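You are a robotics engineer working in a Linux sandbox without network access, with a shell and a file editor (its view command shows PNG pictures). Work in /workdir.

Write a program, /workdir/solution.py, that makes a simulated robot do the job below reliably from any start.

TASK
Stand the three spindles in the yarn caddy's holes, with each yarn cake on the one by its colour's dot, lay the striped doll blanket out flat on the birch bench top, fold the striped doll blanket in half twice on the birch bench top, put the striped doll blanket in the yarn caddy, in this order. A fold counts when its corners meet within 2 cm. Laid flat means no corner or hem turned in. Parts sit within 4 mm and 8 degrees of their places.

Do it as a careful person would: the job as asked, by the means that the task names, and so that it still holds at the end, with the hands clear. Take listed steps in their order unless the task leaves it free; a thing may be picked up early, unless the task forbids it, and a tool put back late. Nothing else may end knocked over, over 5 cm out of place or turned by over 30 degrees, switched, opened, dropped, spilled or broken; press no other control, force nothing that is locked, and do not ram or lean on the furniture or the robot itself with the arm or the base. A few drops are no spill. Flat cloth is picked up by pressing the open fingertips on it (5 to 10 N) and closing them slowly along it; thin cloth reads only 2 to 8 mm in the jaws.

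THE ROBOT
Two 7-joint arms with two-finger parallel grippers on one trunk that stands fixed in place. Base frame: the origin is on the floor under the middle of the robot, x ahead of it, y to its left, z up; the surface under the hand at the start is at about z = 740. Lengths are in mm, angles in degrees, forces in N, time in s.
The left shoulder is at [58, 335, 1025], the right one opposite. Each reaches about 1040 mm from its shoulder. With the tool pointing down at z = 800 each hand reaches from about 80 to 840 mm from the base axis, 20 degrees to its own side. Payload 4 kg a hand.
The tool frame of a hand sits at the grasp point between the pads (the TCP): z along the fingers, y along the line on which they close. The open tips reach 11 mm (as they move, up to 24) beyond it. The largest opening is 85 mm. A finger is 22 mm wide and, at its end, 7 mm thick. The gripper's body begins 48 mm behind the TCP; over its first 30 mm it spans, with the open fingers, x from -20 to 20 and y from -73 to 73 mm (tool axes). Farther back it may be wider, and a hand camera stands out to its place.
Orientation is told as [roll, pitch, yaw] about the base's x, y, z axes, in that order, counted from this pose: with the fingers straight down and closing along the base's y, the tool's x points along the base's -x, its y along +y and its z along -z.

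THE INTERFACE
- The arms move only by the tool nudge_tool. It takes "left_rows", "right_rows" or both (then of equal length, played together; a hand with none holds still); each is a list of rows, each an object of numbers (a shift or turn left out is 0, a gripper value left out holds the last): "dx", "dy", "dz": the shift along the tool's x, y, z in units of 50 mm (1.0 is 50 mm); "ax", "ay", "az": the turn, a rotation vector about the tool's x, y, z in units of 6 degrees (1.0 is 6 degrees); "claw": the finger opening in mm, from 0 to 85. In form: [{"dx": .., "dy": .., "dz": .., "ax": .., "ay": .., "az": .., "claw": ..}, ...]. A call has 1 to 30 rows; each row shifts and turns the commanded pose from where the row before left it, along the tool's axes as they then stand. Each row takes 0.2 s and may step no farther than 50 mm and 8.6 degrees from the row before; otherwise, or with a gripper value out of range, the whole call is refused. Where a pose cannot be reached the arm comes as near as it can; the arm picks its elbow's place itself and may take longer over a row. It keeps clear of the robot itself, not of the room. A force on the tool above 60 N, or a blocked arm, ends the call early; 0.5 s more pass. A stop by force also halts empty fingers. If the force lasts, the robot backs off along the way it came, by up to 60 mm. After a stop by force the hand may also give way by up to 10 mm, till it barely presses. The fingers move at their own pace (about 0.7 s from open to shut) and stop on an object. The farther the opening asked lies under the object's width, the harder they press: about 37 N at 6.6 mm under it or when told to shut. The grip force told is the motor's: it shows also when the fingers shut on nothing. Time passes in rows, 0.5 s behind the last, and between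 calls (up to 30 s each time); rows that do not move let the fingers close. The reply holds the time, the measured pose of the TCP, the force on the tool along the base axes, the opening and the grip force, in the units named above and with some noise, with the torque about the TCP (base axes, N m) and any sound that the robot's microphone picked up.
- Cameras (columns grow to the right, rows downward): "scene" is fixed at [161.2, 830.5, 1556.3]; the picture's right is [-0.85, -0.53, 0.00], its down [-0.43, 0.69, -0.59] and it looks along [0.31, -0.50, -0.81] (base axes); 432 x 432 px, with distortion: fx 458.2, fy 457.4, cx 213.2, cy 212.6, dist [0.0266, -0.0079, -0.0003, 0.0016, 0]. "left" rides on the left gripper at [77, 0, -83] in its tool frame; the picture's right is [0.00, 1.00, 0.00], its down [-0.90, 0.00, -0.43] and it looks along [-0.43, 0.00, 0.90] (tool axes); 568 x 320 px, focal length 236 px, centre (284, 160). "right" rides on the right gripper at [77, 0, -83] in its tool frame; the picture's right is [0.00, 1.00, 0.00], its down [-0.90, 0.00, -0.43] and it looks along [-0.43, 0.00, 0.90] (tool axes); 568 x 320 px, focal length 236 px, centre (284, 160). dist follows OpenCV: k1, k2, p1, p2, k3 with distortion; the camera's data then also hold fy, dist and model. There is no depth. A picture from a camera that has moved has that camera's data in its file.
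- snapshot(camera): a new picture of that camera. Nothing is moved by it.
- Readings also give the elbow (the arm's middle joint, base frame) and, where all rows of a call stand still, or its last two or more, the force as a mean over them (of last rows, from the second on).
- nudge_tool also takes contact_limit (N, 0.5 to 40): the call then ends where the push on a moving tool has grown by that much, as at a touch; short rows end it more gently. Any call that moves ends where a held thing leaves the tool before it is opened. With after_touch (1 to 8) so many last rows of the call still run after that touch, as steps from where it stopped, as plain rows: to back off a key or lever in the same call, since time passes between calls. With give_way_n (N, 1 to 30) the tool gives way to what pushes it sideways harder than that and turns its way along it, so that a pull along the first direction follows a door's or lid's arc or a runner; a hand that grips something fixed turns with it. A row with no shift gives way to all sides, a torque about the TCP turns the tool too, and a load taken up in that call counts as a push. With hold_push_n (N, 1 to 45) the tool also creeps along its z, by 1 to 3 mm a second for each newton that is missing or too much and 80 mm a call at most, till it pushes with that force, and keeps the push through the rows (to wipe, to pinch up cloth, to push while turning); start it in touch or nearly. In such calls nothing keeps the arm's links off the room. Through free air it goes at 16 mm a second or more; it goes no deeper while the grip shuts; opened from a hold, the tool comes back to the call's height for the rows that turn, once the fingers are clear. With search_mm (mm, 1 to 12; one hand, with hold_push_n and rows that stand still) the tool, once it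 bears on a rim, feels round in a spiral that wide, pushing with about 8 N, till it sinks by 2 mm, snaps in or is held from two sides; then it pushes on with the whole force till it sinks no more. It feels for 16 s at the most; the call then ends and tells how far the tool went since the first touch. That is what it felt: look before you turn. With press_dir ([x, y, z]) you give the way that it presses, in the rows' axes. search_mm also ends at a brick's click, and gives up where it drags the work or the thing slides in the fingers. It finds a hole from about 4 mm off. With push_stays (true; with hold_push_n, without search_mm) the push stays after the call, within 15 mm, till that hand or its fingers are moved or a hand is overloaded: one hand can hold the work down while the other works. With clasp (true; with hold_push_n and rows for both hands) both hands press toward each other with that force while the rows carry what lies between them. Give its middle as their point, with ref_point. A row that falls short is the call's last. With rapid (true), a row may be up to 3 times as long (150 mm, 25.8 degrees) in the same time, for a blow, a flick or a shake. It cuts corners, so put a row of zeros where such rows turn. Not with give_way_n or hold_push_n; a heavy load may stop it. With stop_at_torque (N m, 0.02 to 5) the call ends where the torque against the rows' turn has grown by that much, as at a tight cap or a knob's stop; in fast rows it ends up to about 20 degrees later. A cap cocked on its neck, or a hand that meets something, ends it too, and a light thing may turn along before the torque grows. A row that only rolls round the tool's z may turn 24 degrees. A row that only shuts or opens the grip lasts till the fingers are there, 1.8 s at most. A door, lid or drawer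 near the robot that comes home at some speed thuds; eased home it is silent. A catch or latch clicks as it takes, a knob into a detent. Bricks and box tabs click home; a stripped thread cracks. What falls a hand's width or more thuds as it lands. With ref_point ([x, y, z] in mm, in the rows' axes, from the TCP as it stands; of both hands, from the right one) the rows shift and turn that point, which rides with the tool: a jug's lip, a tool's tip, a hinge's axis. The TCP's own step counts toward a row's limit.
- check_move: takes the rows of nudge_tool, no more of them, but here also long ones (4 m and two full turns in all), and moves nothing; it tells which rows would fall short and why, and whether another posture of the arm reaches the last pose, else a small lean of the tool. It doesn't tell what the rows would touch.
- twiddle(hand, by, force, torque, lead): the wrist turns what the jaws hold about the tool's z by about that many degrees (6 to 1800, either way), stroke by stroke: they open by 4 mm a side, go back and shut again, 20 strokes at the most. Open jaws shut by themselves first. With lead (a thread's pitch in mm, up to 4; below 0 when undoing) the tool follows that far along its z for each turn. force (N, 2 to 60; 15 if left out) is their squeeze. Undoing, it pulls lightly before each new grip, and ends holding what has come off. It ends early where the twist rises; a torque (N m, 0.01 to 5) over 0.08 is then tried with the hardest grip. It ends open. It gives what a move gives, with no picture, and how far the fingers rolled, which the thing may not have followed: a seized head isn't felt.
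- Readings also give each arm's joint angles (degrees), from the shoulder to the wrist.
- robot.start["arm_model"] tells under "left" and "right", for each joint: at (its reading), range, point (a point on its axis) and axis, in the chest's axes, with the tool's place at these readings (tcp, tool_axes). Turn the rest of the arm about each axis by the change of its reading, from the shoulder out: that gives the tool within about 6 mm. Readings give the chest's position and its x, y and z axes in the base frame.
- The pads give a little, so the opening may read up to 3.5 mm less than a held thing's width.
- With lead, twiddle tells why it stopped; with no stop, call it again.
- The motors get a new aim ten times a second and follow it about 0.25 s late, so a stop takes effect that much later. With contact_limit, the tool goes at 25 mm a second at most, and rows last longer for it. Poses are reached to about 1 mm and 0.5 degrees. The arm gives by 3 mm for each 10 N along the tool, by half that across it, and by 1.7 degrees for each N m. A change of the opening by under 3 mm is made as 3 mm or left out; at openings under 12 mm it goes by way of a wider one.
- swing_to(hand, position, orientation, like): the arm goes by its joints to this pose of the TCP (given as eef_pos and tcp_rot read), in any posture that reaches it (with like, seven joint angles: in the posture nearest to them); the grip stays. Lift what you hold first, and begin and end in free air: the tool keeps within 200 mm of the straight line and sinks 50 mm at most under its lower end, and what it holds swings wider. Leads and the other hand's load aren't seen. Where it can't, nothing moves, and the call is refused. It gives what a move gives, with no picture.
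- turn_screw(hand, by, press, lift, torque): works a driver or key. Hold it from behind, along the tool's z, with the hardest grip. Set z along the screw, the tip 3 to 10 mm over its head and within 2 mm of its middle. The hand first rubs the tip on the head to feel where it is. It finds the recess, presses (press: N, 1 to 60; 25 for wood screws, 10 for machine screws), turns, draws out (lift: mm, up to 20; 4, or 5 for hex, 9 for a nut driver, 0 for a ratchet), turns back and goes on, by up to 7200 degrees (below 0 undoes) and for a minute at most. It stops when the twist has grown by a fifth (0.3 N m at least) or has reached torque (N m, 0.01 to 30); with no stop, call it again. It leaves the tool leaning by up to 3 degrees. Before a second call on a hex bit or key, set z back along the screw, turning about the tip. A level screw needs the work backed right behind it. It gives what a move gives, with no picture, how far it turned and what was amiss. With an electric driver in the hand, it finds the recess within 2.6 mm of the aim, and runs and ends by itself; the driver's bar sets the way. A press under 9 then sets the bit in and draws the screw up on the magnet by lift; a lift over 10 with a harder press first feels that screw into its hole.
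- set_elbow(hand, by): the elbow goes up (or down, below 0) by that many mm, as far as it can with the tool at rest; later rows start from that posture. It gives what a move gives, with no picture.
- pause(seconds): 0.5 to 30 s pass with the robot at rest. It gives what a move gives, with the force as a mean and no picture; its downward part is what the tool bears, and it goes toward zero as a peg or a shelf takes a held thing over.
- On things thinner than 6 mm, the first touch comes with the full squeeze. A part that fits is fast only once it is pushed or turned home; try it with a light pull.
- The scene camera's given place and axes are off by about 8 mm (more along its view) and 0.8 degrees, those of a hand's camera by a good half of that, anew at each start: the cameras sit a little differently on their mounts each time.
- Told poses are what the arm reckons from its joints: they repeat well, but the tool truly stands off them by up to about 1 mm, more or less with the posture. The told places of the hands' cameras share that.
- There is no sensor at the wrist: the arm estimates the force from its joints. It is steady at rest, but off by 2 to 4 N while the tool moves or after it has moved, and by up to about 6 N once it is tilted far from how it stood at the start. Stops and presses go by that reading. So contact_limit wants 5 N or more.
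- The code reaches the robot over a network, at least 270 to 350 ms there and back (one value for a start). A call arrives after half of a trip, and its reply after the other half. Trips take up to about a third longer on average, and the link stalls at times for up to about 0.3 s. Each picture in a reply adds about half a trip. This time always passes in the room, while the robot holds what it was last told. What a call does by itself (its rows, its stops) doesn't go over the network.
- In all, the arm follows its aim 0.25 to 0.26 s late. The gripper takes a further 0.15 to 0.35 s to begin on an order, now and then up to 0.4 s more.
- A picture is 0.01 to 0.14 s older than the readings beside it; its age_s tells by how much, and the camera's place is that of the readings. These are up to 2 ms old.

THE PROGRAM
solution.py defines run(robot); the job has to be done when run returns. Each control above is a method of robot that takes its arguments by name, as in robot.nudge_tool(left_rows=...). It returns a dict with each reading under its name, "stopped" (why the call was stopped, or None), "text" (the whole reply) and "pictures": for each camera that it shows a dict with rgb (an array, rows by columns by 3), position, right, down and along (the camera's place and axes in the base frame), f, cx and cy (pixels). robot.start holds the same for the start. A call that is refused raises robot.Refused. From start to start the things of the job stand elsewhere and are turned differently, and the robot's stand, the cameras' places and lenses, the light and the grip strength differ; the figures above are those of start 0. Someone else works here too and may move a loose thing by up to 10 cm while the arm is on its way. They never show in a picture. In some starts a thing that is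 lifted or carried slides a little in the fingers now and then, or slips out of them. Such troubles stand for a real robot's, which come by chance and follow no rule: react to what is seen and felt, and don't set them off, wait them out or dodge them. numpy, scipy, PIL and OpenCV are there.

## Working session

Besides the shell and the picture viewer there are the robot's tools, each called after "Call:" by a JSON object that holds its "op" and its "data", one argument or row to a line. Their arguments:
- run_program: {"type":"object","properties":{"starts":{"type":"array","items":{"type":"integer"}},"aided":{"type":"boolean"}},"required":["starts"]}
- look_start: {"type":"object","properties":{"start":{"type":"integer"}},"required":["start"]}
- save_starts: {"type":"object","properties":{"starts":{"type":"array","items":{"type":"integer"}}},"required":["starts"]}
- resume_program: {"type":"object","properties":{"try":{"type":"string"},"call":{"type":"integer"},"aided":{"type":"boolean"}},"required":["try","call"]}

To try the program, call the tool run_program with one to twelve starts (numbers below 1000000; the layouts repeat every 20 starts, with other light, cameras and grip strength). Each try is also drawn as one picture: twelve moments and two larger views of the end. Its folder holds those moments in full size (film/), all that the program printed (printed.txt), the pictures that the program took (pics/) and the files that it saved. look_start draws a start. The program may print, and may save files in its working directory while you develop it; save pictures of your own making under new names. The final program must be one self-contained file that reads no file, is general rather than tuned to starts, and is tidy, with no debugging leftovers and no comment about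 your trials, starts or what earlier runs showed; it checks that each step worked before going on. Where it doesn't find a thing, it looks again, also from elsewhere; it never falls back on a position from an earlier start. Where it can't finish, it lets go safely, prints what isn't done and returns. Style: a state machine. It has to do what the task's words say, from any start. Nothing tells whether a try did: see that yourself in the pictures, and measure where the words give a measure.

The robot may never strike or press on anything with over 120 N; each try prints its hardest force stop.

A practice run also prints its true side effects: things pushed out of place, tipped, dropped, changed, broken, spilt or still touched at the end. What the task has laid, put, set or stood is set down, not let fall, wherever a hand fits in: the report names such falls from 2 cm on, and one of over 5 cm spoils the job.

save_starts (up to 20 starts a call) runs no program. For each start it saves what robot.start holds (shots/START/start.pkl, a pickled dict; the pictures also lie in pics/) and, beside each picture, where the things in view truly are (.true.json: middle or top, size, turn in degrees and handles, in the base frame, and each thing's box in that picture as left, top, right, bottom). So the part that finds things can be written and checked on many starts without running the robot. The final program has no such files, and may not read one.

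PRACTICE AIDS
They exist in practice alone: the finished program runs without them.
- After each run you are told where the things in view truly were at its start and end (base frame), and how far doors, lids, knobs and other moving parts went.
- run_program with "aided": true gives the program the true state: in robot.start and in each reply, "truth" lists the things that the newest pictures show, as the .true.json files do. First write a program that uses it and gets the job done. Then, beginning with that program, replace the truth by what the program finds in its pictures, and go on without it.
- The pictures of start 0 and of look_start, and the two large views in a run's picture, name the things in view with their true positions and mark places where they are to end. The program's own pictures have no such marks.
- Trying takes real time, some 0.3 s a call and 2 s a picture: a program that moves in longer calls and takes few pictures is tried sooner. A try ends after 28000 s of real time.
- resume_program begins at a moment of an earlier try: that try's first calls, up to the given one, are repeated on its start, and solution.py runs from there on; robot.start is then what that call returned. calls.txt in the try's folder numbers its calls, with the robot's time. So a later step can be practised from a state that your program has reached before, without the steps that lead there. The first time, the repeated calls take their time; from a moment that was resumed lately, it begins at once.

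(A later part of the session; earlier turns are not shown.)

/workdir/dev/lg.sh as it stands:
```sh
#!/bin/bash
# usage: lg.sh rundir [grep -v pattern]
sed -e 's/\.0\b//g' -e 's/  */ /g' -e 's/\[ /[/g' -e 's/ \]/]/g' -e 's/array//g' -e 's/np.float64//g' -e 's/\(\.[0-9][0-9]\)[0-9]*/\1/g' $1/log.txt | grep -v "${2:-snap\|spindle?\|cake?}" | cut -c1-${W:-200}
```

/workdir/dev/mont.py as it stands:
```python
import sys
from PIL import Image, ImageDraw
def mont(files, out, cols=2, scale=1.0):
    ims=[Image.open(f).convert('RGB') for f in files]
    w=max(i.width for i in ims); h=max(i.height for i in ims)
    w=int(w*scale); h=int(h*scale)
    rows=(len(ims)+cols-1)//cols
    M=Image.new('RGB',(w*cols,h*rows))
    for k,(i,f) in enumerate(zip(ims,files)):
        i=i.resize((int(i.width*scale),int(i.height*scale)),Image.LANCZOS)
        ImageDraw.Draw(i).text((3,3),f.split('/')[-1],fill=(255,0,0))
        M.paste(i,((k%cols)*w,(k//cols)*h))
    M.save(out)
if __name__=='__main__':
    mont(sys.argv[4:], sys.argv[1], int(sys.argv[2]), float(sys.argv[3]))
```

```bash
cd /workdir; W=170 dev/lg.sh runs/021_start17 'snap\|spindle?\|cake?\|#\|^inspect\|STATE' | tail -32; echo; W=170 dev/lg.sh runs/021_start3 'snap\|spindle?\|cake?\|#\|^inspect\|STATE\|right_\|chest'; ls runs/021_start17/pics/*.png | sed 's/.*\///' | tr '\n' ' '; F=($(ls runs/021_start17/pics/*.png | grep -v 000_)); python3 dev/mont.py tmp/m.png 3 1 ${F[@]:6:6} ${F[@]: -5}
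```

```text
plan spindle [442.3 454. 751.5] hole 1 heading 320 score 27.54 ease 36.42 24.33 room 10.63
TRUTH [([385, 475, 752], -21, 90), ([440, 454, 752], -21, 89), ([589, 620, 793], -121, 0)]
 seat [-0.6 -0.5 -0.7 -359.9 0.1 0.2]
 stands? [1.2 1.2 1.2 1.1 1.1 1.2 1.2 1.2 1.3 1.2 1.1 1.1 1.1]
TRUTH [False, np.True_, np.True_] [513.7 647.9] [([385, 475, 752], -21, 90), ([513, 648, 793], -133, 0), ([589, 620, 793], -121, 0)]
 track 4 moved 1 miss 0.05
plan spindle [385.7 474.5 751.5] hole 0 heading 320 score 24.83 ease 32.07 22.48 room 35.06
TRUTH [([385, 475, 752], -19, 90), ([513, 648, 793], -133, 0), ([589, 620, 793], -121, 0)]
 seat [0. -0.1 -0.1 -360. 0.3 -0.1]
 stands? [1. 1. 1. 1. 1. 1. 1. 1. 1. 1. 1.1 1.1 1.1]
TRUTH [np.True_, np.True_, np.True_] [438.5 675.3] [([439, 675, 793], -129, 0), ([513, 648, 793], -133, 0), ([589, 620, 793], -121, 0)]
 track 3 moved 0.7 miss 0.10
plan cake 0 ((63.08), 0, 285, 300)
 core [474.4 541.7 786.] [474. 542.1 786.]
 core [439.1 674.4 880.] [438.5 675.3]
 seat [0.7 -0.3 0.3 -359.9 0.1 0.3]
 sits? pink 840 1
TRUTH [np.True_, False, False] [438.5 675.3] [([439, 674, 790], 174, 0), ([548, 514, 766], 159, 0), ([399, 570, 766], 159, 0)]
 track 3 moved 0.8 miss 0.05
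plan cake 1 ((62.43), 0, 315, 330)
 core [549. 513.3 786.] [548.9 513.9 786.]
 core [513.6 647.7 880.] [513.7 647.9]
 seat [-0.1 0.3 -0.1 -360.2 0. 0.1]
 sits? cream 840 1
TRUTH [np.True_, np.True_, False] [513.7 647.9] [([439, 674, 790], 174, 0), ([513, 648, 790], 174, 0), ([399, 570, 766], 159, 0)]
 track 3 moved 0.6 miss 0.14
plan cake 2 ((63.03), 0, 315, 315)
 core [399. 569.9 786.] [399.4 569.9 786.]
 core [587.5 621.1 880.] [588.8 620.5]
 seat [0.1 0.5 -0.1 -360.3 0. -0.2]
 sits? blue 840 1
TRUTH [np.True_, np.True_, np.True_] [588.8 620.5] [([439, 674, 790], 174, 0), ([513, 648, 790], 174, 0), ([588, 621, 790], 159, 0)]

caddy [339.2 392.9] 108 mount [-1. 1.2 1.8 0.5 0.5 0.1] miss 0.15 offset [0. 0.7 0.]
 track 6 moved 1.1 miss 0.16
plan spindle [553.7 399. 751.5] hole 0 heading 270 score 23.84 ease 13.72 6.27 room 10.65
TRUTH [([554, 400, 752], 109, 89), ([535, 457, 752], 108, 90), ([517, 514, 752], 108, 90)]
 seat [0.5 0.2 0.5 -360.4 -0.3 -0.2]
 stands? [0.8 0.8 0.8 0.9 0.8 0.9 0.8 0.8 0.8 0.8 0.9 0.8 0.8]
TRUTH [np.True_, False, False] [363.9 316.8] [([364, 317, 793], 179, 0), ([535, 457, 752], 108, 90), ([517, 514, 752], 108, 90)]
 track 5 moved 1 miss 0.14
plan spindle [516.6 513.4 751.5] hole 2 heading 130 score 21.19 ease 12.01 8.48 room 9.75
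TRUTH [([364, 317, 793], 179, 0), ([535, 457, 752], 108, 90), ([517, 514, 752], 108, 90)]
 seat [-0.7 0.2 -0.6 0.4 -0.2 -0.]
 stands? [1.2 1.2 1.2 1.2 1.2 1.2 1.2 1.2 1.2 1.3 1.3 1.3 1.4]
TRUTH [np.True_, False, np.True_] [314.5 469.] [([364, 317, 793], 179, 0), ([535, 457, 752], 108, 90), ([314, 469, 793], 41, 0)]
 track 4 moved 1 miss 0.17
SETBACK no hole can be reached with a spindle
 track 4 moved 0.9 miss 0.11
SETBACK no hole can be reached with a spindle
 track 4 moved 0.9 miss 0.11
SETBACK no hole can be reached with a spindle
000_left.png 000_right.png 000_scene.png 004_left.png 007_left.png 009_left.png 012_left.png 014_left.png 017_left.png 020_left.png 027_left.png 032_left.png 035_left.png 039_left.png 043_left.png 046_left.png 049_left.png 056_left.png 060_left.png 064_left.png 066_left.png 070_left.png 073_left.png 076_left.png 083_left.png 087_left.png 090_left.png 093_left.png 096_left.png 098_left.png 101_left.png 107_left.png 111_left.png 117_left.png 120_left.png 122_left.png 128_left.png 132_left.png 138_left.png 140_left.png 143_left.png 148_left.png 152_left.png 158_left.png 
```

View /workdir/tmp/m.png

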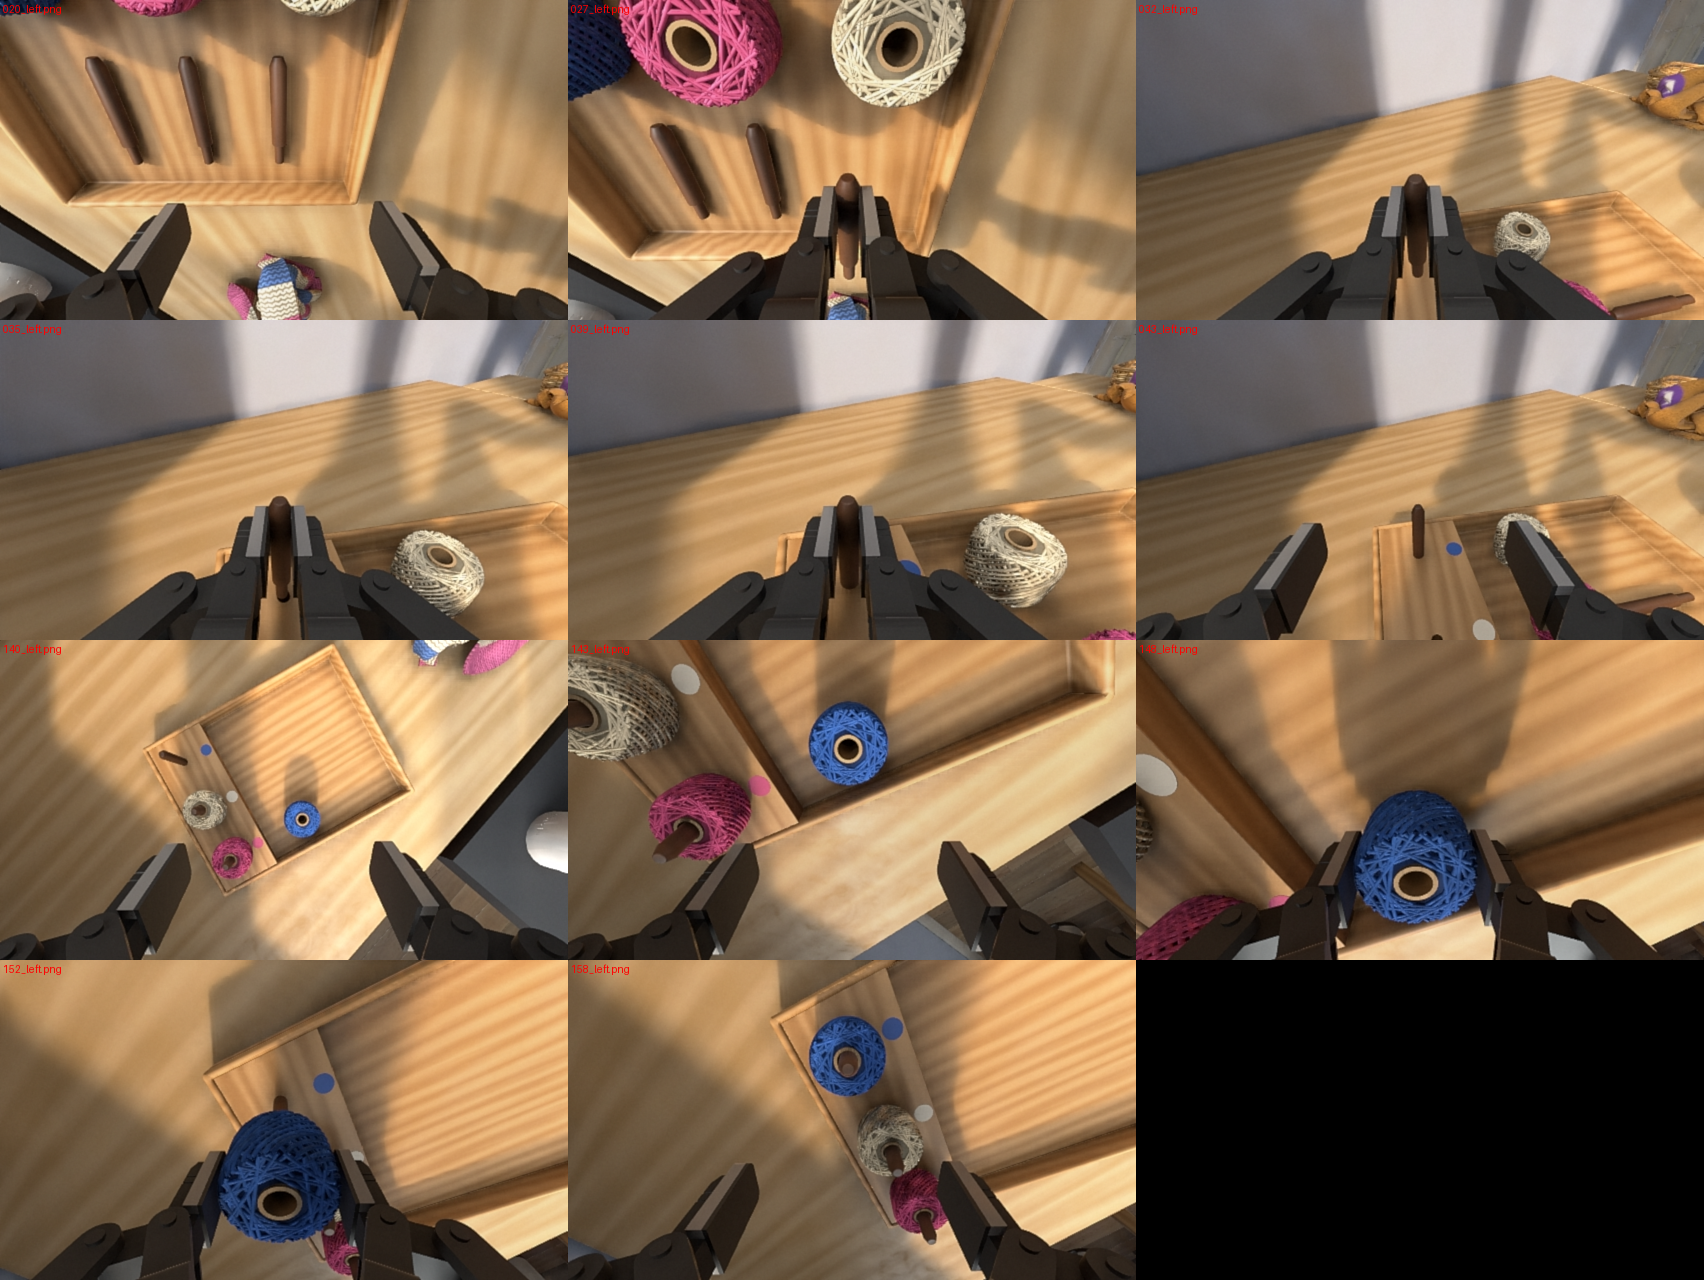

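```bash
cd /workdir && ls src dev runs | head -100 && wc -l src/* && cat src/a_core.py
```

```text
dev:
armdata.py
base0.py
base1.py
brief.sh
cl.py
e2.py
e3.py
e4.py
e5.py
e6.py
e7.py
g1.py
g2.py
kin.py
last.sh
lg.sh
mk.sh
mont.py
mont2.py
off.py
r1.py
stack.py

runs:
002_start1
003_start0
004_start17
005_start17
006_start17
007_start17
008_start17
009_start17
010_start17
011_start17
012_start17
013_start17
014_start17
015_start17
016_start17
017_start17
018_start17
019_start0
019_start14
019_start18
019_start3
019_start4
019_start9
020_start17
021_start17
021_start3

src:
a_core.py
b_view.py
c_parts.py
d_caddy.py
z_dev.py
  318 src/a_core.py
  271 src/b_view.py
  134 src/c_parts.py
  252 src/d_caddy.py
   46 src/z_dev.py
 1021 total
"""Set up the yarn caddy, then spread, fold and stow the doll blanket.

Lengths are in mm and angles in degrees, in the robot's base frame.  A pose is
[x, y, z, heading, tilt, roll]: the heading is the side on which the hand's camera
sits, the tilt swings the fingers from straight down toward the heading, and the
roll swings them to the left of it.
"""
import itertools
import math

import cv2
import numpy as np
from scipy import ndimage
from scipy.optimize import least_squares
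from scipy.spatial.transform import Rotation

HANDS = ('left', 'right')
BENCH = 740.0
SHORT = 'out of reach'
UP = np.array([0.0, 0.0, 1.0])
FINGERS_DOWN = np.diag([1.0, -1.0, -1.0])
TOLD_ZERO = np.diag([-1.0, 1.0, -1.0])
WRIST_BEHIND_TCP = 310.0
CAMERA_PLACE = np.array([77.0, 0.0, -83.0])
CAMERA_AXES = np.array([[0.0, 1.0, 0.0], [-0.9026, 0.0, -0.4305], [-0.4305, 0.0, 0.9026]]).T


class Setback(Exception):
    """A step has not worked; the job looks again and goes on from what it finds."""


# ---------------------------------------------------------------- geometry

def norm(vector):
    return float(np.linalg.norm(vector))


def unit(vector):
    return np.asarray(vector, float) / norm(vector)


def toward(angle):
    return np.array([math.cos(math.radians(angle)), math.sin(math.radians(angle))])


def bearing(vector):
    return math.degrees(math.atan2(vector[1], vector[0]))


def left_of(vector):
    return np.array([-vector[1], vector[0]])


def wrap(angle):
    return (angle + 180.0) % 360.0 - 180.0


def at(point, z):
    return np.array([point[0], point[1], z], float)


def pose(place, heading, tilt=0.0, roll=0.0):
    return np.array([*place, heading, tilt, roll], float)


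def shifted(old, by):
    return old + np.r_[by, 0.0, 0.0, 0.0]


def at_height(old, z):
    return np.r_[old[:2], z, old[3:]]


def axes_of(tool):
    return Rotation.from_euler('ZXY', [tool[3], tool[5], -tool[4]], degrees=True).as_matrix() @ FINGERS_DOWN


def pose_from(place, axes):
    heading, roll, tilt = Rotation.from_matrix(axes @ FINGERS_DOWN).as_euler('ZXY', degrees=True)
    return pose(place, heading, -tilt, roll)


def holding(offset, place, heading, tilt=0.0, roll=0.0):
    """The pose that brings a point, given in the tool's frame, to a place."""
    turned = pose(place, heading, tilt, roll)
    return shifted(turned, -axes_of(turned) @ offset)


def tip_reach(opening):
    """How far the fingertips stand beyond the TCP."""
    return float(np.interp(opening, [0, 20, 40, 50, 60, 70, 85], [24, 23.7, 22, 20.5, 18.5, 16, 11]))


def gap_to_segment(points, start, end):
    along = end - start
    share = np.clip((points - start) @ along / max(along @ along, 1e-9), 0, 1)
    return np.linalg.norm(points - start - share[..., None] * along, axis=-1)


def hand_clearance(tool, opening, points):
    """The least distance from the hand, taken as a set of boxes, to some points; below zero where it covers one."""
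    inner, tip = opening / 2, tip_reach(opening)
    boxes = np.array([(-11, 11, inner, inner + 9, tip - 38, tip),          # pads
                      (-17, 17, inner, inner + 34, tip - 65, tip - 38),    # knuckles
                      (-20, 20, 0, 68, -85, -42),                          # links
                      (-53, 40, 0, 30, -125, -75),                         # palm
                      (40, 98, 0, 18, -115, -74),                          # camera
                      (-42, 82, 0, 46, -170, -115),
                      (-46, 46, 0, 46, -330, -170)], float)                # wrist
    local = (points - tool[:3]) @ axes_of(tool)
    local[:, 1] = abs(local[:, 1])
    outside = np.maximum(boxes[:, None, 0::2] - local, local - boxes[:, None, 1::2])
    return float((np.linalg.norm(np.maximum(outside, 0), axis=-1) + np.minimum(outside.max(-1), 0)).min())


# ---------------------------------------------------------------- the arms

class Chain:
    """Kinematics of one arm, from the model that the robot tells."""

    def __init__(self, model, chest):
        self.at = np.array(model['at'], float)
        self.low, self.high = np.array(model['range'], float).T
        self.point = np.array(model['point'], float) + chest
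        self.axis = np.array([unit(axis) for axis in model['axis']])
        self.cross = [np.cross(np.eye(3), axis) for axis in self.axis]
        self.tcp = np.array(model['tcp'], float) + chest
        self.tool = np.array(model['tool_axes'], float).T
        self.base = self.point[0, :2]

    def forward(self, joints):
        turn, shift = np.eye(3), np.zeros(3)
        points, axes = [], []
        for point, axis, cross, angle in zip(self.point, self.axis, self.cross, np.radians(joints - self.at)):
            points.append(turn @ point + shift)
            axes.append(turn @ axis)
            own = np.eye(3) + math.sin(angle) * cross + (1 - math.cos(angle)) * cross @ cross
            shift = shift + turn @ (point - own @ point)
            turn = turn @ own
        return turn @ self.tcp + shift, turn @ self.tool, np.array(points), np.array(axes)

    def wrist(self, tool):
        """Where the wrist stands, seen from above and from the arm's base."""
        return (tool[:3] - WRIST_BEHIND_TCP * axes_of(tool)[:, 2])[:2] - self.base

    def twist(self, tool):
        """The heading counted from straight outward; the last joint ends near half a turn."""
        return tool[3] - bearing(self.wrist(tool))

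    def solve(self, tool):
        """Joint angles for a pose, with the elbow high and clear of the limits; None if there are none."""
        wanted = axes_of(tool)
        mirror = math.copysign(1, self.base[1])
        joints = np.array([-bearing(self.wrist(tool)), 25, 0, 95, 0, 60, -mirror * wrap(self.twist(tool))])
        joints = np.clip(joints, self.low + 10, self.high - 10)
        for count in range(40):
            place, now, points, axes = self.forward(joints)
            error = np.r_[(tool[:3] - place) / 300, Rotation.from_matrix(wanted @ now.T).as_rotvec()]
            jacobian = np.vstack([np.cross(axes, place - points).T / 300, axes.T])
            inverse = jacobian.T @ np.linalg.inv(jacobian @ jacobian.T + 1e-3 * np.eye(6))
            step = inverse @ error
            if count < 32:
                wish = 0.6 * (np.maximum(self.low + 15 - joints, 0) - np.maximum(joints - self.high + 15, 0))
                wish[2] -= 0.5 * joints[2]
                step += (np.eye(7) - inverse @ jacobian) @ np.radians(wish)
            step *= min(1, 0.5 / (np.abs(step).max() + 1e-9))
            joints = np.clip(joints + np.degrees(step), self.low, self.high)
            if np.abs(step).max() < 5e-3 and np.abs(error).max() < 3e-3:
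                break
        return joints if np.abs(error).max() < 5e-3 else None

    def ease(self, tool):
        """Degrees to spare at the tightest joint; below zero where the pose is out of reach."""
        joints = self.solve(tool)
        if joints is None:
            return -30.0
        spare = np.minimum(joints - self.low, self.high - joints)
        spare[3] = min(spare[3], joints[3] - 15)
        spare[5] = min(spare[5], joints[5] - 5)
        return float(min(spare.min(), 40 - abs(joints[2]) / 2))


class Body:
    """Moves the hands by absolute poses and keeps the newest reading."""

    def __init__(self, robot):
        self.robot = robot
        self.reading = robot.start
        chest = np.array(robot.start['chest position'], float)
        self.chain = {hand: Chain(robot.start['arm_model'][hand], chest) for hand in HANDS}
        self.aim = {hand: self.unwound(hand, self.measured(hand)) for hand in HANDS}

    def told(self, hand, name):
        return np.array(self.reading[f'{hand}_{name}'], float)

    def opening(self, hand):
        return float(self.told(hand, 'opening'))

    def measured(self, hand):
        axes = Rotation.from_euler('xyz', self.told(hand, 'tcp_rot'), degrees=True).as_matrix() @ TOLD_ZERO
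        return pose_from(self.told(hand, 'eef_pos'), axes)

    def unwound(self, hand, tool):
        """The same pose, its heading counted so that the wrist need not pass its end."""
        twist = self.chain[hand].twist(tool)
        return tool + np.array([0, 0, 0, wrap(twist) - twist, 0, 0])

    def follow(self, hand):
        """Take the measured pose as the commanded one."""
        now = self.measured(hand)
        now[3] = self.aim[hand][3] + wrap(now[3] - self.aim[hand][3])
        self.aim[hand] = now

    def move(self, ways, pace=40.0, **options):
        """Lead hands through lists of poses, each with an opening as its seventh number if that changes.

        Returns why the robot stopped early, or None.
        """
        rows = {hand: [] for hand in ways}
        for stops in zip(*ways.values()):
            legs = {}
            for hand, stop in zip(ways, stops):
                legs[hand] = np.array(stop[:6]) - self.aim[hand]
                legs[hand][3] = wrap(legs[hand][3])
            count = max(1, *(math.ceil(max(norm(leg[:3]) / pace, norm(leg[3:]) / 7.5)) for leg in legs.values()))
            for (hand, leg), stop in zip(legs.items(), stops):
                for _ in range(count):
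                    rows[hand].append(row_between(self.aim[hand], self.aim[hand] + leg / count, *stop[6:]))
                    self.aim[hand] = self.aim[hand] + leg / count
        stopped = None
        for first in range(0, len(rows[hand]), 30):
            self.reading = self.robot.nudge_tool(**{f'{hand}_rows': rows[hand][first:first + 30] for hand in ways},
                                                 **options)
            stopped = self.reading['stopped'] or (SHORT if SHORT in self.reading['text'] else None)
            if stopped:
                for hand in ways:
                    self.follow(hand)
                break
        return stopped

    def go(self, hand, *stops, **options):
        """Move one hand through free air."""
        self.go_both({hand: stops}, **options)

    def go_both(self, ways, **options):
        stopped = self.move(ways, **options)
        if stopped:
            raise Setback(f'a move ended early: {stopped}')

    def grip(self, opening, *hands):
        self.reading = self.robot.nudge_tool(**{f'{hand}_rows': [{'claw': float(opening)}] for hand in hands})

    def route(self, hand, goal, height, start=None):
        """A way up to a height, round the arm's base and the wrist's end, and down to the goal."""
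        chain, start = self.chain[hand], self.aim[hand] if start is None else start
        twists = chain.twist(start), wrap(chain.twist(goal))
        turn = twists[1] - twists[0]
        if abs(twists[1]) > 172 and abs(turn) > 180:
            turn = wrap(turn)
        ends = [np.array([norm(chain.wrist(tool)), bearing(chain.wrist(tool)), max(tool[2], height), *tool[4:6]])
                for tool in (start, goal)]
        count = max(1, math.ceil(max(norm(goal[:2] - start[:2]) / 80, abs(turn) / 15, abs(goal[4] - start[4]) / 15)))
        way = [at_height(start, height)] if start[2] < height else []
        for share in np.linspace(0, 1, count + 1)[1:]:
            radius, side, z, tilt, roll = ends[0] + share * (ends[1] - ends[0])
            tool = pose([0, 0, z], side + twists[0] + share * turn, tilt, roll)
            tool[:2] = chain.base + radius * toward(side) + WRIST_BEHIND_TCP * axes_of(tool)[:2, 2]
            way.append(tool)
        return way + ([goal[:6]] if goal[2] < height else [])

    def travel(self, hand, goal, height=900.0, opening=None):
        """Cross the bench at a height; where the arm gets stuck on the way, it goes by its joints instead."""
        way = self.route(hand, goal, height)
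        stopped = self.move({hand: way if opening is None else [np.r_[stop, opening] for stop in way]})
        if stopped == SHORT:
            self.move({hand: [at_height(self.aim[hand], max(self.aim[hand][2], height + 60))]})
            self.swing(hand, at_height(goal, max(goal[2], height + 60)))
            self.go(hand, goal)
        elif stopped:
            raise Setback(f'a move ended early: {stopped}')

    def swing(self, hand, goal):
        joints = self.chain[hand].solve(goal)
        if joints is None:
            raise Setback('a pose is out of reach')
        turn = Rotation.from_matrix(axes_of(goal) @ TOLD_ZERO).as_euler('xyz', degrees=True)
        try:
            self.reading = self.robot.swing_to(hand=hand, position=goal[:3].tolist(), orientation=turn.tolist(),
                                               like=joints.tolist())
        except self.robot.Refused as refusal:
            raise Setback(f'the arm finds no way: {refusal}')
        self.aim[hand] = self.unwound(hand, self.measured(hand) if self.reading['stopped'] else goal)

    def raise_elbow(self, hand):
        """Bring an elbow that has drifted aside back up."""
        joints = self.chain[hand].solve(self.aim[hand])
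        if joints is not None:
            rise = self.chain[hand].forward(joints)[2][3, 2] - self.told(hand, 'elbow')[2]
            if rise > 40:
                self.reading = self.robot.set_elbow(hand=hand, by=float(rise - 10))

    def route_ease(self, hand, start, goal, height):
        return min(self.chain[hand].ease(tool) for tool in self.route(hand, goal, height, start)[::-2])

    def settle(self, hand, goal):
        """Take out what the arm has missed of a pose."""
        self.follow(hand)
        self.go(hand, goal)


def row_between(start, end, opening=None):
    axes = axes_of(start)
    shift = axes.T @ (end[:3] - start[:3]) / 50
    turn = Rotation.from_matrix(axes.T @ axes_of(end)).as_rotvec(degrees=True) / 6
    row = dict(zip(('dx', 'dy', 'dz', 'ax', 'ay', 'az'), np.r_[shift, turn].tolist()))
    return row if opening is None else dict(row, claw=float(opening))
```

```bash
cd /workdir && cat src/b_view.py
```

```text
# ---------------------------------------------------------------- pictures

def between_cells(image, cells):
    values = ndimage.map_coordinates(image, cells.reshape(-1, 2).T, order=1, output=np.float32)
    return values.reshape(cells.shape[:-1])


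def climb(score, start, steps, rounds=4):
    """Raise a score by trying steps along each axis, finer each round.  Returns the best numbers and their score."""
    best, top = np.array(start, float), score(np.array(start, float))
    for halved in range(rounds):
        for _ in range(8):
            before = top
            for move in np.vstack([np.diag(steps), -np.diag(steps)]) / 2 ** halved:
                value = score(best + move)
                if value > top:
                    best, top = best + move, value
            if top == before:
                break
    return best, top


class View:
    """One picture of a hand's camera.  The mount is that camera's error: a shift and a turn in its own axes."""

    def __init__(self, picture, tool, opening, mount):
        self.rgb = picture['rgb'].astype(np.float32)
        self.log = np.log(cv2.GaussianBlur(self.rgb, (0, 0), 0.6) + 6)
        self.focus, self.middle = picture['f'], np.array([picture['cx'], picture['cy']])
        self.told_place = np.array(picture['position'], float)
        self.told_axes = np.array([picture['right'], picture['down'], picture['along']], float).T
        self.tool, self.opening = tool, opening
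        self.correct(mount)
        self.clear = self.beside_fingers()

    def correct(self, mount):
        self.place = self.told_place + self.told_axes @ mount[:3]
        self.axes = self.told_axes @ Rotation.from_rotvec(mount[3:], degrees=True).as_matrix()

    def pixels(self, points):
        local = (points - self.place) @ self.axes
        return self.middle + self.focus * local[..., :2] / np.maximum(local[..., 2:], 1.0)

    def rays(self, pixels):
        flat = (np.asarray(pixels, float) - self.middle) / self.focus
        return flat @ self.axes[:, :2].T + self.axes[:, 2]

    def on_level(self, pixels, z):
        rays = self.rays(pixels)
        return self.place + rays * (z - self.place[2]) / rays[..., 2:]

    def beside_fingers(self):
        """A mask of the pixels that the fingers do not hide."""
        clear = np.ones(self.rgb.shape[:2], np.uint8)
        inner, tip = self.opening / 2, tip_reach(self.opening)
        parts = ([(13, inner - 1, tip + 2), (13, inner + 11, tip + 2), (15, inner - 1, tip - 45),
                  (15, inner + 22, tip - 45)],
                 [(18, inner - 8, tip - 40), (18, inner + 34, tip - 40), (22, 0, -52), (22, 80, -60)])
        for side, part in itertools.product((1, -1), parts):
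            corners = np.array([(front * x, side * y, z) for x, y, z in part for front in (1, -1)])
            outline = self.pixels(self.tool[:3] + corners @ axes_of(self.tool).T)
            cv2.fillConvexPoly(clear, cv2.convexHull(outline.astype(np.int32)), 0)
        return clear

    def read(self, image, points):
        return between_cells(image, self.pixels(points)[..., ::-1])

    def sample(self, points):
        """The colours seen at a grid of points, and where they are in plain view."""
        where = self.pixels(points).astype(np.float32)
        colours = cv2.remap(self.rgb, where, None, cv2.INTER_LINEAR, borderMode=cv2.BORDER_REPLICATE)
        return colours, cv2.remap(self.clear, where, None, cv2.INTER_NEAREST) > 0


class Plan:
    """A level square of the room as a view shows it from straight above."""

    def __init__(self, view, middle, z, reach, scale=1.0, angle=0.0):
        self.scale, self.axes = scale, np.array([toward(angle), toward(angle + 90)])
        steps = np.arange(0, 2 * reach + scale / 2, scale) - reach
        self.points = np.asarray(middle[:2]) + np.stack(np.meshgrid(steps, steps, indexing='ij'), -1) @ self.axes
        self.rgb, self.seen = view.sample(np.dstack([self.points, np.full(self.points.shape[:2], z)]))
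        self.log = np.log(self.rgb + 6)

    def read(self, image, points):
        return between_cells(image, (points - self.points[0, 0]) @ self.axes.T / self.scale)

    def ring_mean(self, image, inner, outer):
        size = math.ceil(outer / self.scale)
        radius = np.hypot(*np.mgrid[-size:size + 1, -size:size + 1]) * self.scale
        kernel = ((radius >= inner) & (radius <= outer)).astype(np.float32)
        return cv2.filter2D(image, -1, kernel / kernel.sum(), borderType=cv2.BORDER_REPLICATE)

    def peaks(self, score, least, apart, most=12):
        """The places of the highest scores, best first."""
        highest = ndimage.maximum_filter(score, size=2 * round(apart / self.scale) + 1)
        cells = np.argwhere((score == highest) & (score > least))
        return [self.points[tuple(cell)] for cell in cells[np.argsort(-score[tuple(cells.T)])][:most]]


class Eyes:
    """Takes pictures with the hands' cameras and knows how those sit."""

    def __init__(self, body):
        self.body = body
        self.mount = {hand: np.zeros(6) for hand in HANDS}
        self.offset = np.zeros(3)

    def look(self, hand):
        picture = dict(self.body.robot.snapshot(camera=hand)['pictures'][hand])
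        picture['position'] = np.array(picture['position']) - self.offset
        return View(picture, self.body.measured(hand), self.body.opening(hand), self.mount[hand])

    def viewpoints(self, hand, target, distance, twist=None):
        """Poses in reach that show a target from above, those nearest to a twist of the wrist first."""
        chain = self.body.chain[hand]
        twist = chain.twist(self.body.aim[hand]) if twist is None else twist
        choices = sorted(itertools.product(range(-150, 151, 15), (25, 15, 5, -5, 35, 45)),
                         key=lambda choice: abs(choice[0] - twist) + 4 * abs(choice[1] - 25))
        for turn, tilt in choices:
            tool = looking(target, distance, bearing(target[:2] - chain.base) + turn, tilt)
            if abs(wrap(chain.twist(tool))) < 160 and chain.ease(tool) > 14:
                yield tool

    def look_at(self, hand, target, distance, twist=None):
        tool = next(self.viewpoints(hand, target, distance, twist), None)
        if tool is None:
            raise Setback('a place cannot be looked at')
        self.body.travel(hand, tool, opening=85)
        return self.look(hand)

    def align(self, views):
        """Take out the shift between the told places of camera and tool, from views at several headings."""
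        rows = np.vstack([np.c_[axes_of(view.tool), np.eye(3)[:, :2]] for view in views])
        apart = np.concatenate([view.told_place - view.tool[:3] for view in views])
        shift = at(np.linalg.lstsq(rows, apart, rcond=None)[0][3:], 0)
        self.offset += shift
        for view in views:
            view.told_place -= shift


def looking(target, distance, heading, tilt):
    """The pose that shows a target from a distance, a little above the picture's middle."""
    return holding(CAMERA_PLACE + distance * CAMERA_AXES @ unit([0, -0.12, 1]), target, heading, tilt)


# ---------------------------------------------------------------- the caddy

BLOCK_TOP, RIM_TOP, TRAY_FLOOR = 770.0, 772.0, 746.0
HOLE_PITCH, DOT_BEFORE_HOLE = 80.0, 37.5
CADDY_HALF_WIDTH, WALL, BLOCK_END, TRAY_START, TRAY_END = 128.0, 8.0, 47.0, -49.0, -275.0
COLOURS = ('blue', 'pink', 'cream')
# Round marks: their radius, and the mix of log red, green and blue in which they stand out from their ground.
SPOTS = {'hole': (4.3, (-0.4, -0.4, -0.2)),
         'blue': (8.7, (-0.9, 0.0, 0.9)), 'pink': (8.7, (1.0, -2.0, 1.0)), 'cream': (8.7, (-1.5, 0.0, 3.0)),
         'blue core': (9.0, (1.0, 0.0, -1.0)), 'pink core': (9.0, (-0.5, 1.5, -1.0)),
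         'cream core': (6.8, (-0.3, -0.4, -0.3))}


class Caddy:
    """Its own frame has its origin at the middle hole, x along the holes and y away from the tray."""

    def __init__(self, origin, angle, colours):
        self.origin, self.angle, self.colours = np.array(origin, float), angle, colours

    def point(self, x, y):
        return self.origin + x * toward(self.angle) + y * toward(self.angle + 90)

    def own(self, point):
        return (point[..., :2] - self.origin) @ np.array([toward(self.angle), toward(self.angle + 90)]).T

    def hole(self, index):
        return self.point((index - 1) * HOLE_PITCH, 0)

    def floor_at(self, point):
        x, y = self.own(point)
        if abs(x) > CADDY_HALF_WIDTH or not TRAY_END - WALL < y < BLOCK_END:
            return BENCH
        return BLOCK_TOP if y > TRAY_START else TRAY_FLOOR

    def solid(self):
        """Points on the top of the walls and of the block."""
        x, y = np.meshgrid(np.linspace(-CADDY_HALF_WIDTH, CADDY_HALF_WIDTH, 33), np.linspace(TRAY_END - WALL, BLOCK_END, 42))
        keep = (abs(x) > CADDY_HALF_WIDTH - WALL - 1) | (y < TRAY_END + 1) | (y > TRAY_START - 3)
        return np.c_[self.point(x[keep][:, None], y[keep][:, None]), np.full(keep.sum(), RIM_TOP)]

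    def marks(self):
        """The holes and dots: kind and place in the caddy's frame."""
        for index, colour in enumerate(self.colours):
            yield 'hole', ((index - 1) * HOLE_PITCH, 0.0)
            yield colour, ((index - 1) * HOLE_PITCH, -DOT_BEFORE_HOLE)


def mark_contrast(plan, kind):
    radius, tint = SPOTS[kind][0], plan.log @ np.float32(SPOTS[kind][1])
    return (plan.ring_mean(tint, 0, 0.75 * radius) - plan.ring_mean(tint, radius + 2.5, radius + 6)) * plan.seen


def find_caddy(view, middle, reach):
    """The caddy, by its row of three dots and the holes beside them; None where it does not show."""
    plan = Plan(view, middle, BLOCK_TOP, reach)
    contrast = {kind: mark_contrast(plan, kind) for kind in ('hole', *COLOURS)}
    near = {kind: ndimage.maximum_filter(score, size=7) for kind, score in contrast.items()}
    best, found = 0.0, None
    for blue, pink in itertools.product(*(plan.peaks(contrast[kind], 0.2, 10, 25) for kind in ('blue', 'pink'))):
        for colours in itertools.permutations(COLOURS):
            step = (blue - pink) / (colours.index('blue') - colours.index('pink'))
            size = norm(step) / HOLE_PITCH
            if abs(size - 1) > 0.12:
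                continue
            dots = [pink + (index - colours.index('pink')) * step for index in range(3)]
            holes = [dot + size * DOT_BEFORE_HOLE * left_of(unit(step)) for dot in dots]
            scores = [plan.read(near[kind], dot) for kind, dot in zip(colours, dots)]
            scores += [plan.read(near['hole'], hole) for hole in holes]
            total = np.clip(scores, 0, 0.5).sum() * 2
            if total > max(best, 3.9):
                best, found = total, Caddy(holes[1], bearing(step), colours)
    return found


def spot_middle(plan, kind, play):
    """The middle of a round mark within some play of the plan's middle, or None."""
    radius, middle = SPOTS[kind][0], plan.points.mean((0, 1))
    contrast = mark_contrast(plan, kind) * (np.linalg.norm(plan.points - middle, axis=-1) <= play)
    if contrast.max() < 0.25:
        return None
    spot = plan.points[np.unravel_index(contrast.argmax(), contrast.shape)]
    shade = plan.rgb.mean(-1) if kind in ('hole', 'cream core') else plan.log @ np.float32(SPOTS[kind][1])
    for _ in range(3):
        away = np.linalg.norm(plan.points - spot, axis=-1)
        inside, around = away < radius + 2.5, (away > radius + 2) & (away < radius + 5)
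        if not plan.seen[inside].all():
            return None
        ground, mark = np.median(shade[around]), np.median(shade[away < 0.7 * radius])
        weight = np.clip(((shade - ground) / (mark - ground + 1e-6) - 0.3) / 0.4, 0, 1) * inside
        if not 0.65 < weight.sum() * plan.scale ** 2 / (math.pi * radius ** 2) < 1.4:
            return None
        spot = np.tensordot(weight, plan.points, 2) / weight.sum()
    return spot


def read_marks(view, caddy, play=5.0):
    """For each mark that shows: its place in the caddy's frame and its pixel."""
    found = []
    for kind, own in caddy.marks():
        spot = spot_middle(Plan(view, caddy.point(*own), BLOCK_TOP, play + 16, 0.5), kind, play)
        if spot is not None:
            found.append((own, view.pixels(at(spot, BLOCK_TOP))))
    return found


def fit_caddy(caddy, sightings, mount=None):
    """Fit the caddy to marks read in views and, where a first guess of it is given, the camera's mount too.

    Returns the caddy, the mount and the mean miss.
    """
    def misses(guess):
        fitted, rows = Caddy(guess[:2], guess[2], caddy.colours), []
        for view, marks in sightings:
            if mount is not None:
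                view.correct(guess[3:])
            rows += [view.on_level(pixel, BLOCK_TOP)[:2] - fitted.point(*own) for own, pixel in marks]
        return np.concatenate(rows)

    doubt = np.array([6, 6, 12, 0.6, 0.6, 0.6])
    first = np.r_[caddy.origin, caddy.angle, [] if mount is None else mount]
    best = least_squares(lambda guess: np.r_[misses(guess) / 0.5, guess[3:] / doubt[:len(guess) - 3]], first,
                         loss='soft_l1', f_scale=2.0).x
    return Caddy(best[:2], best[2], caddy.colours), best[3:], float(np.sqrt(np.mean(misses(best) ** 2)))
```

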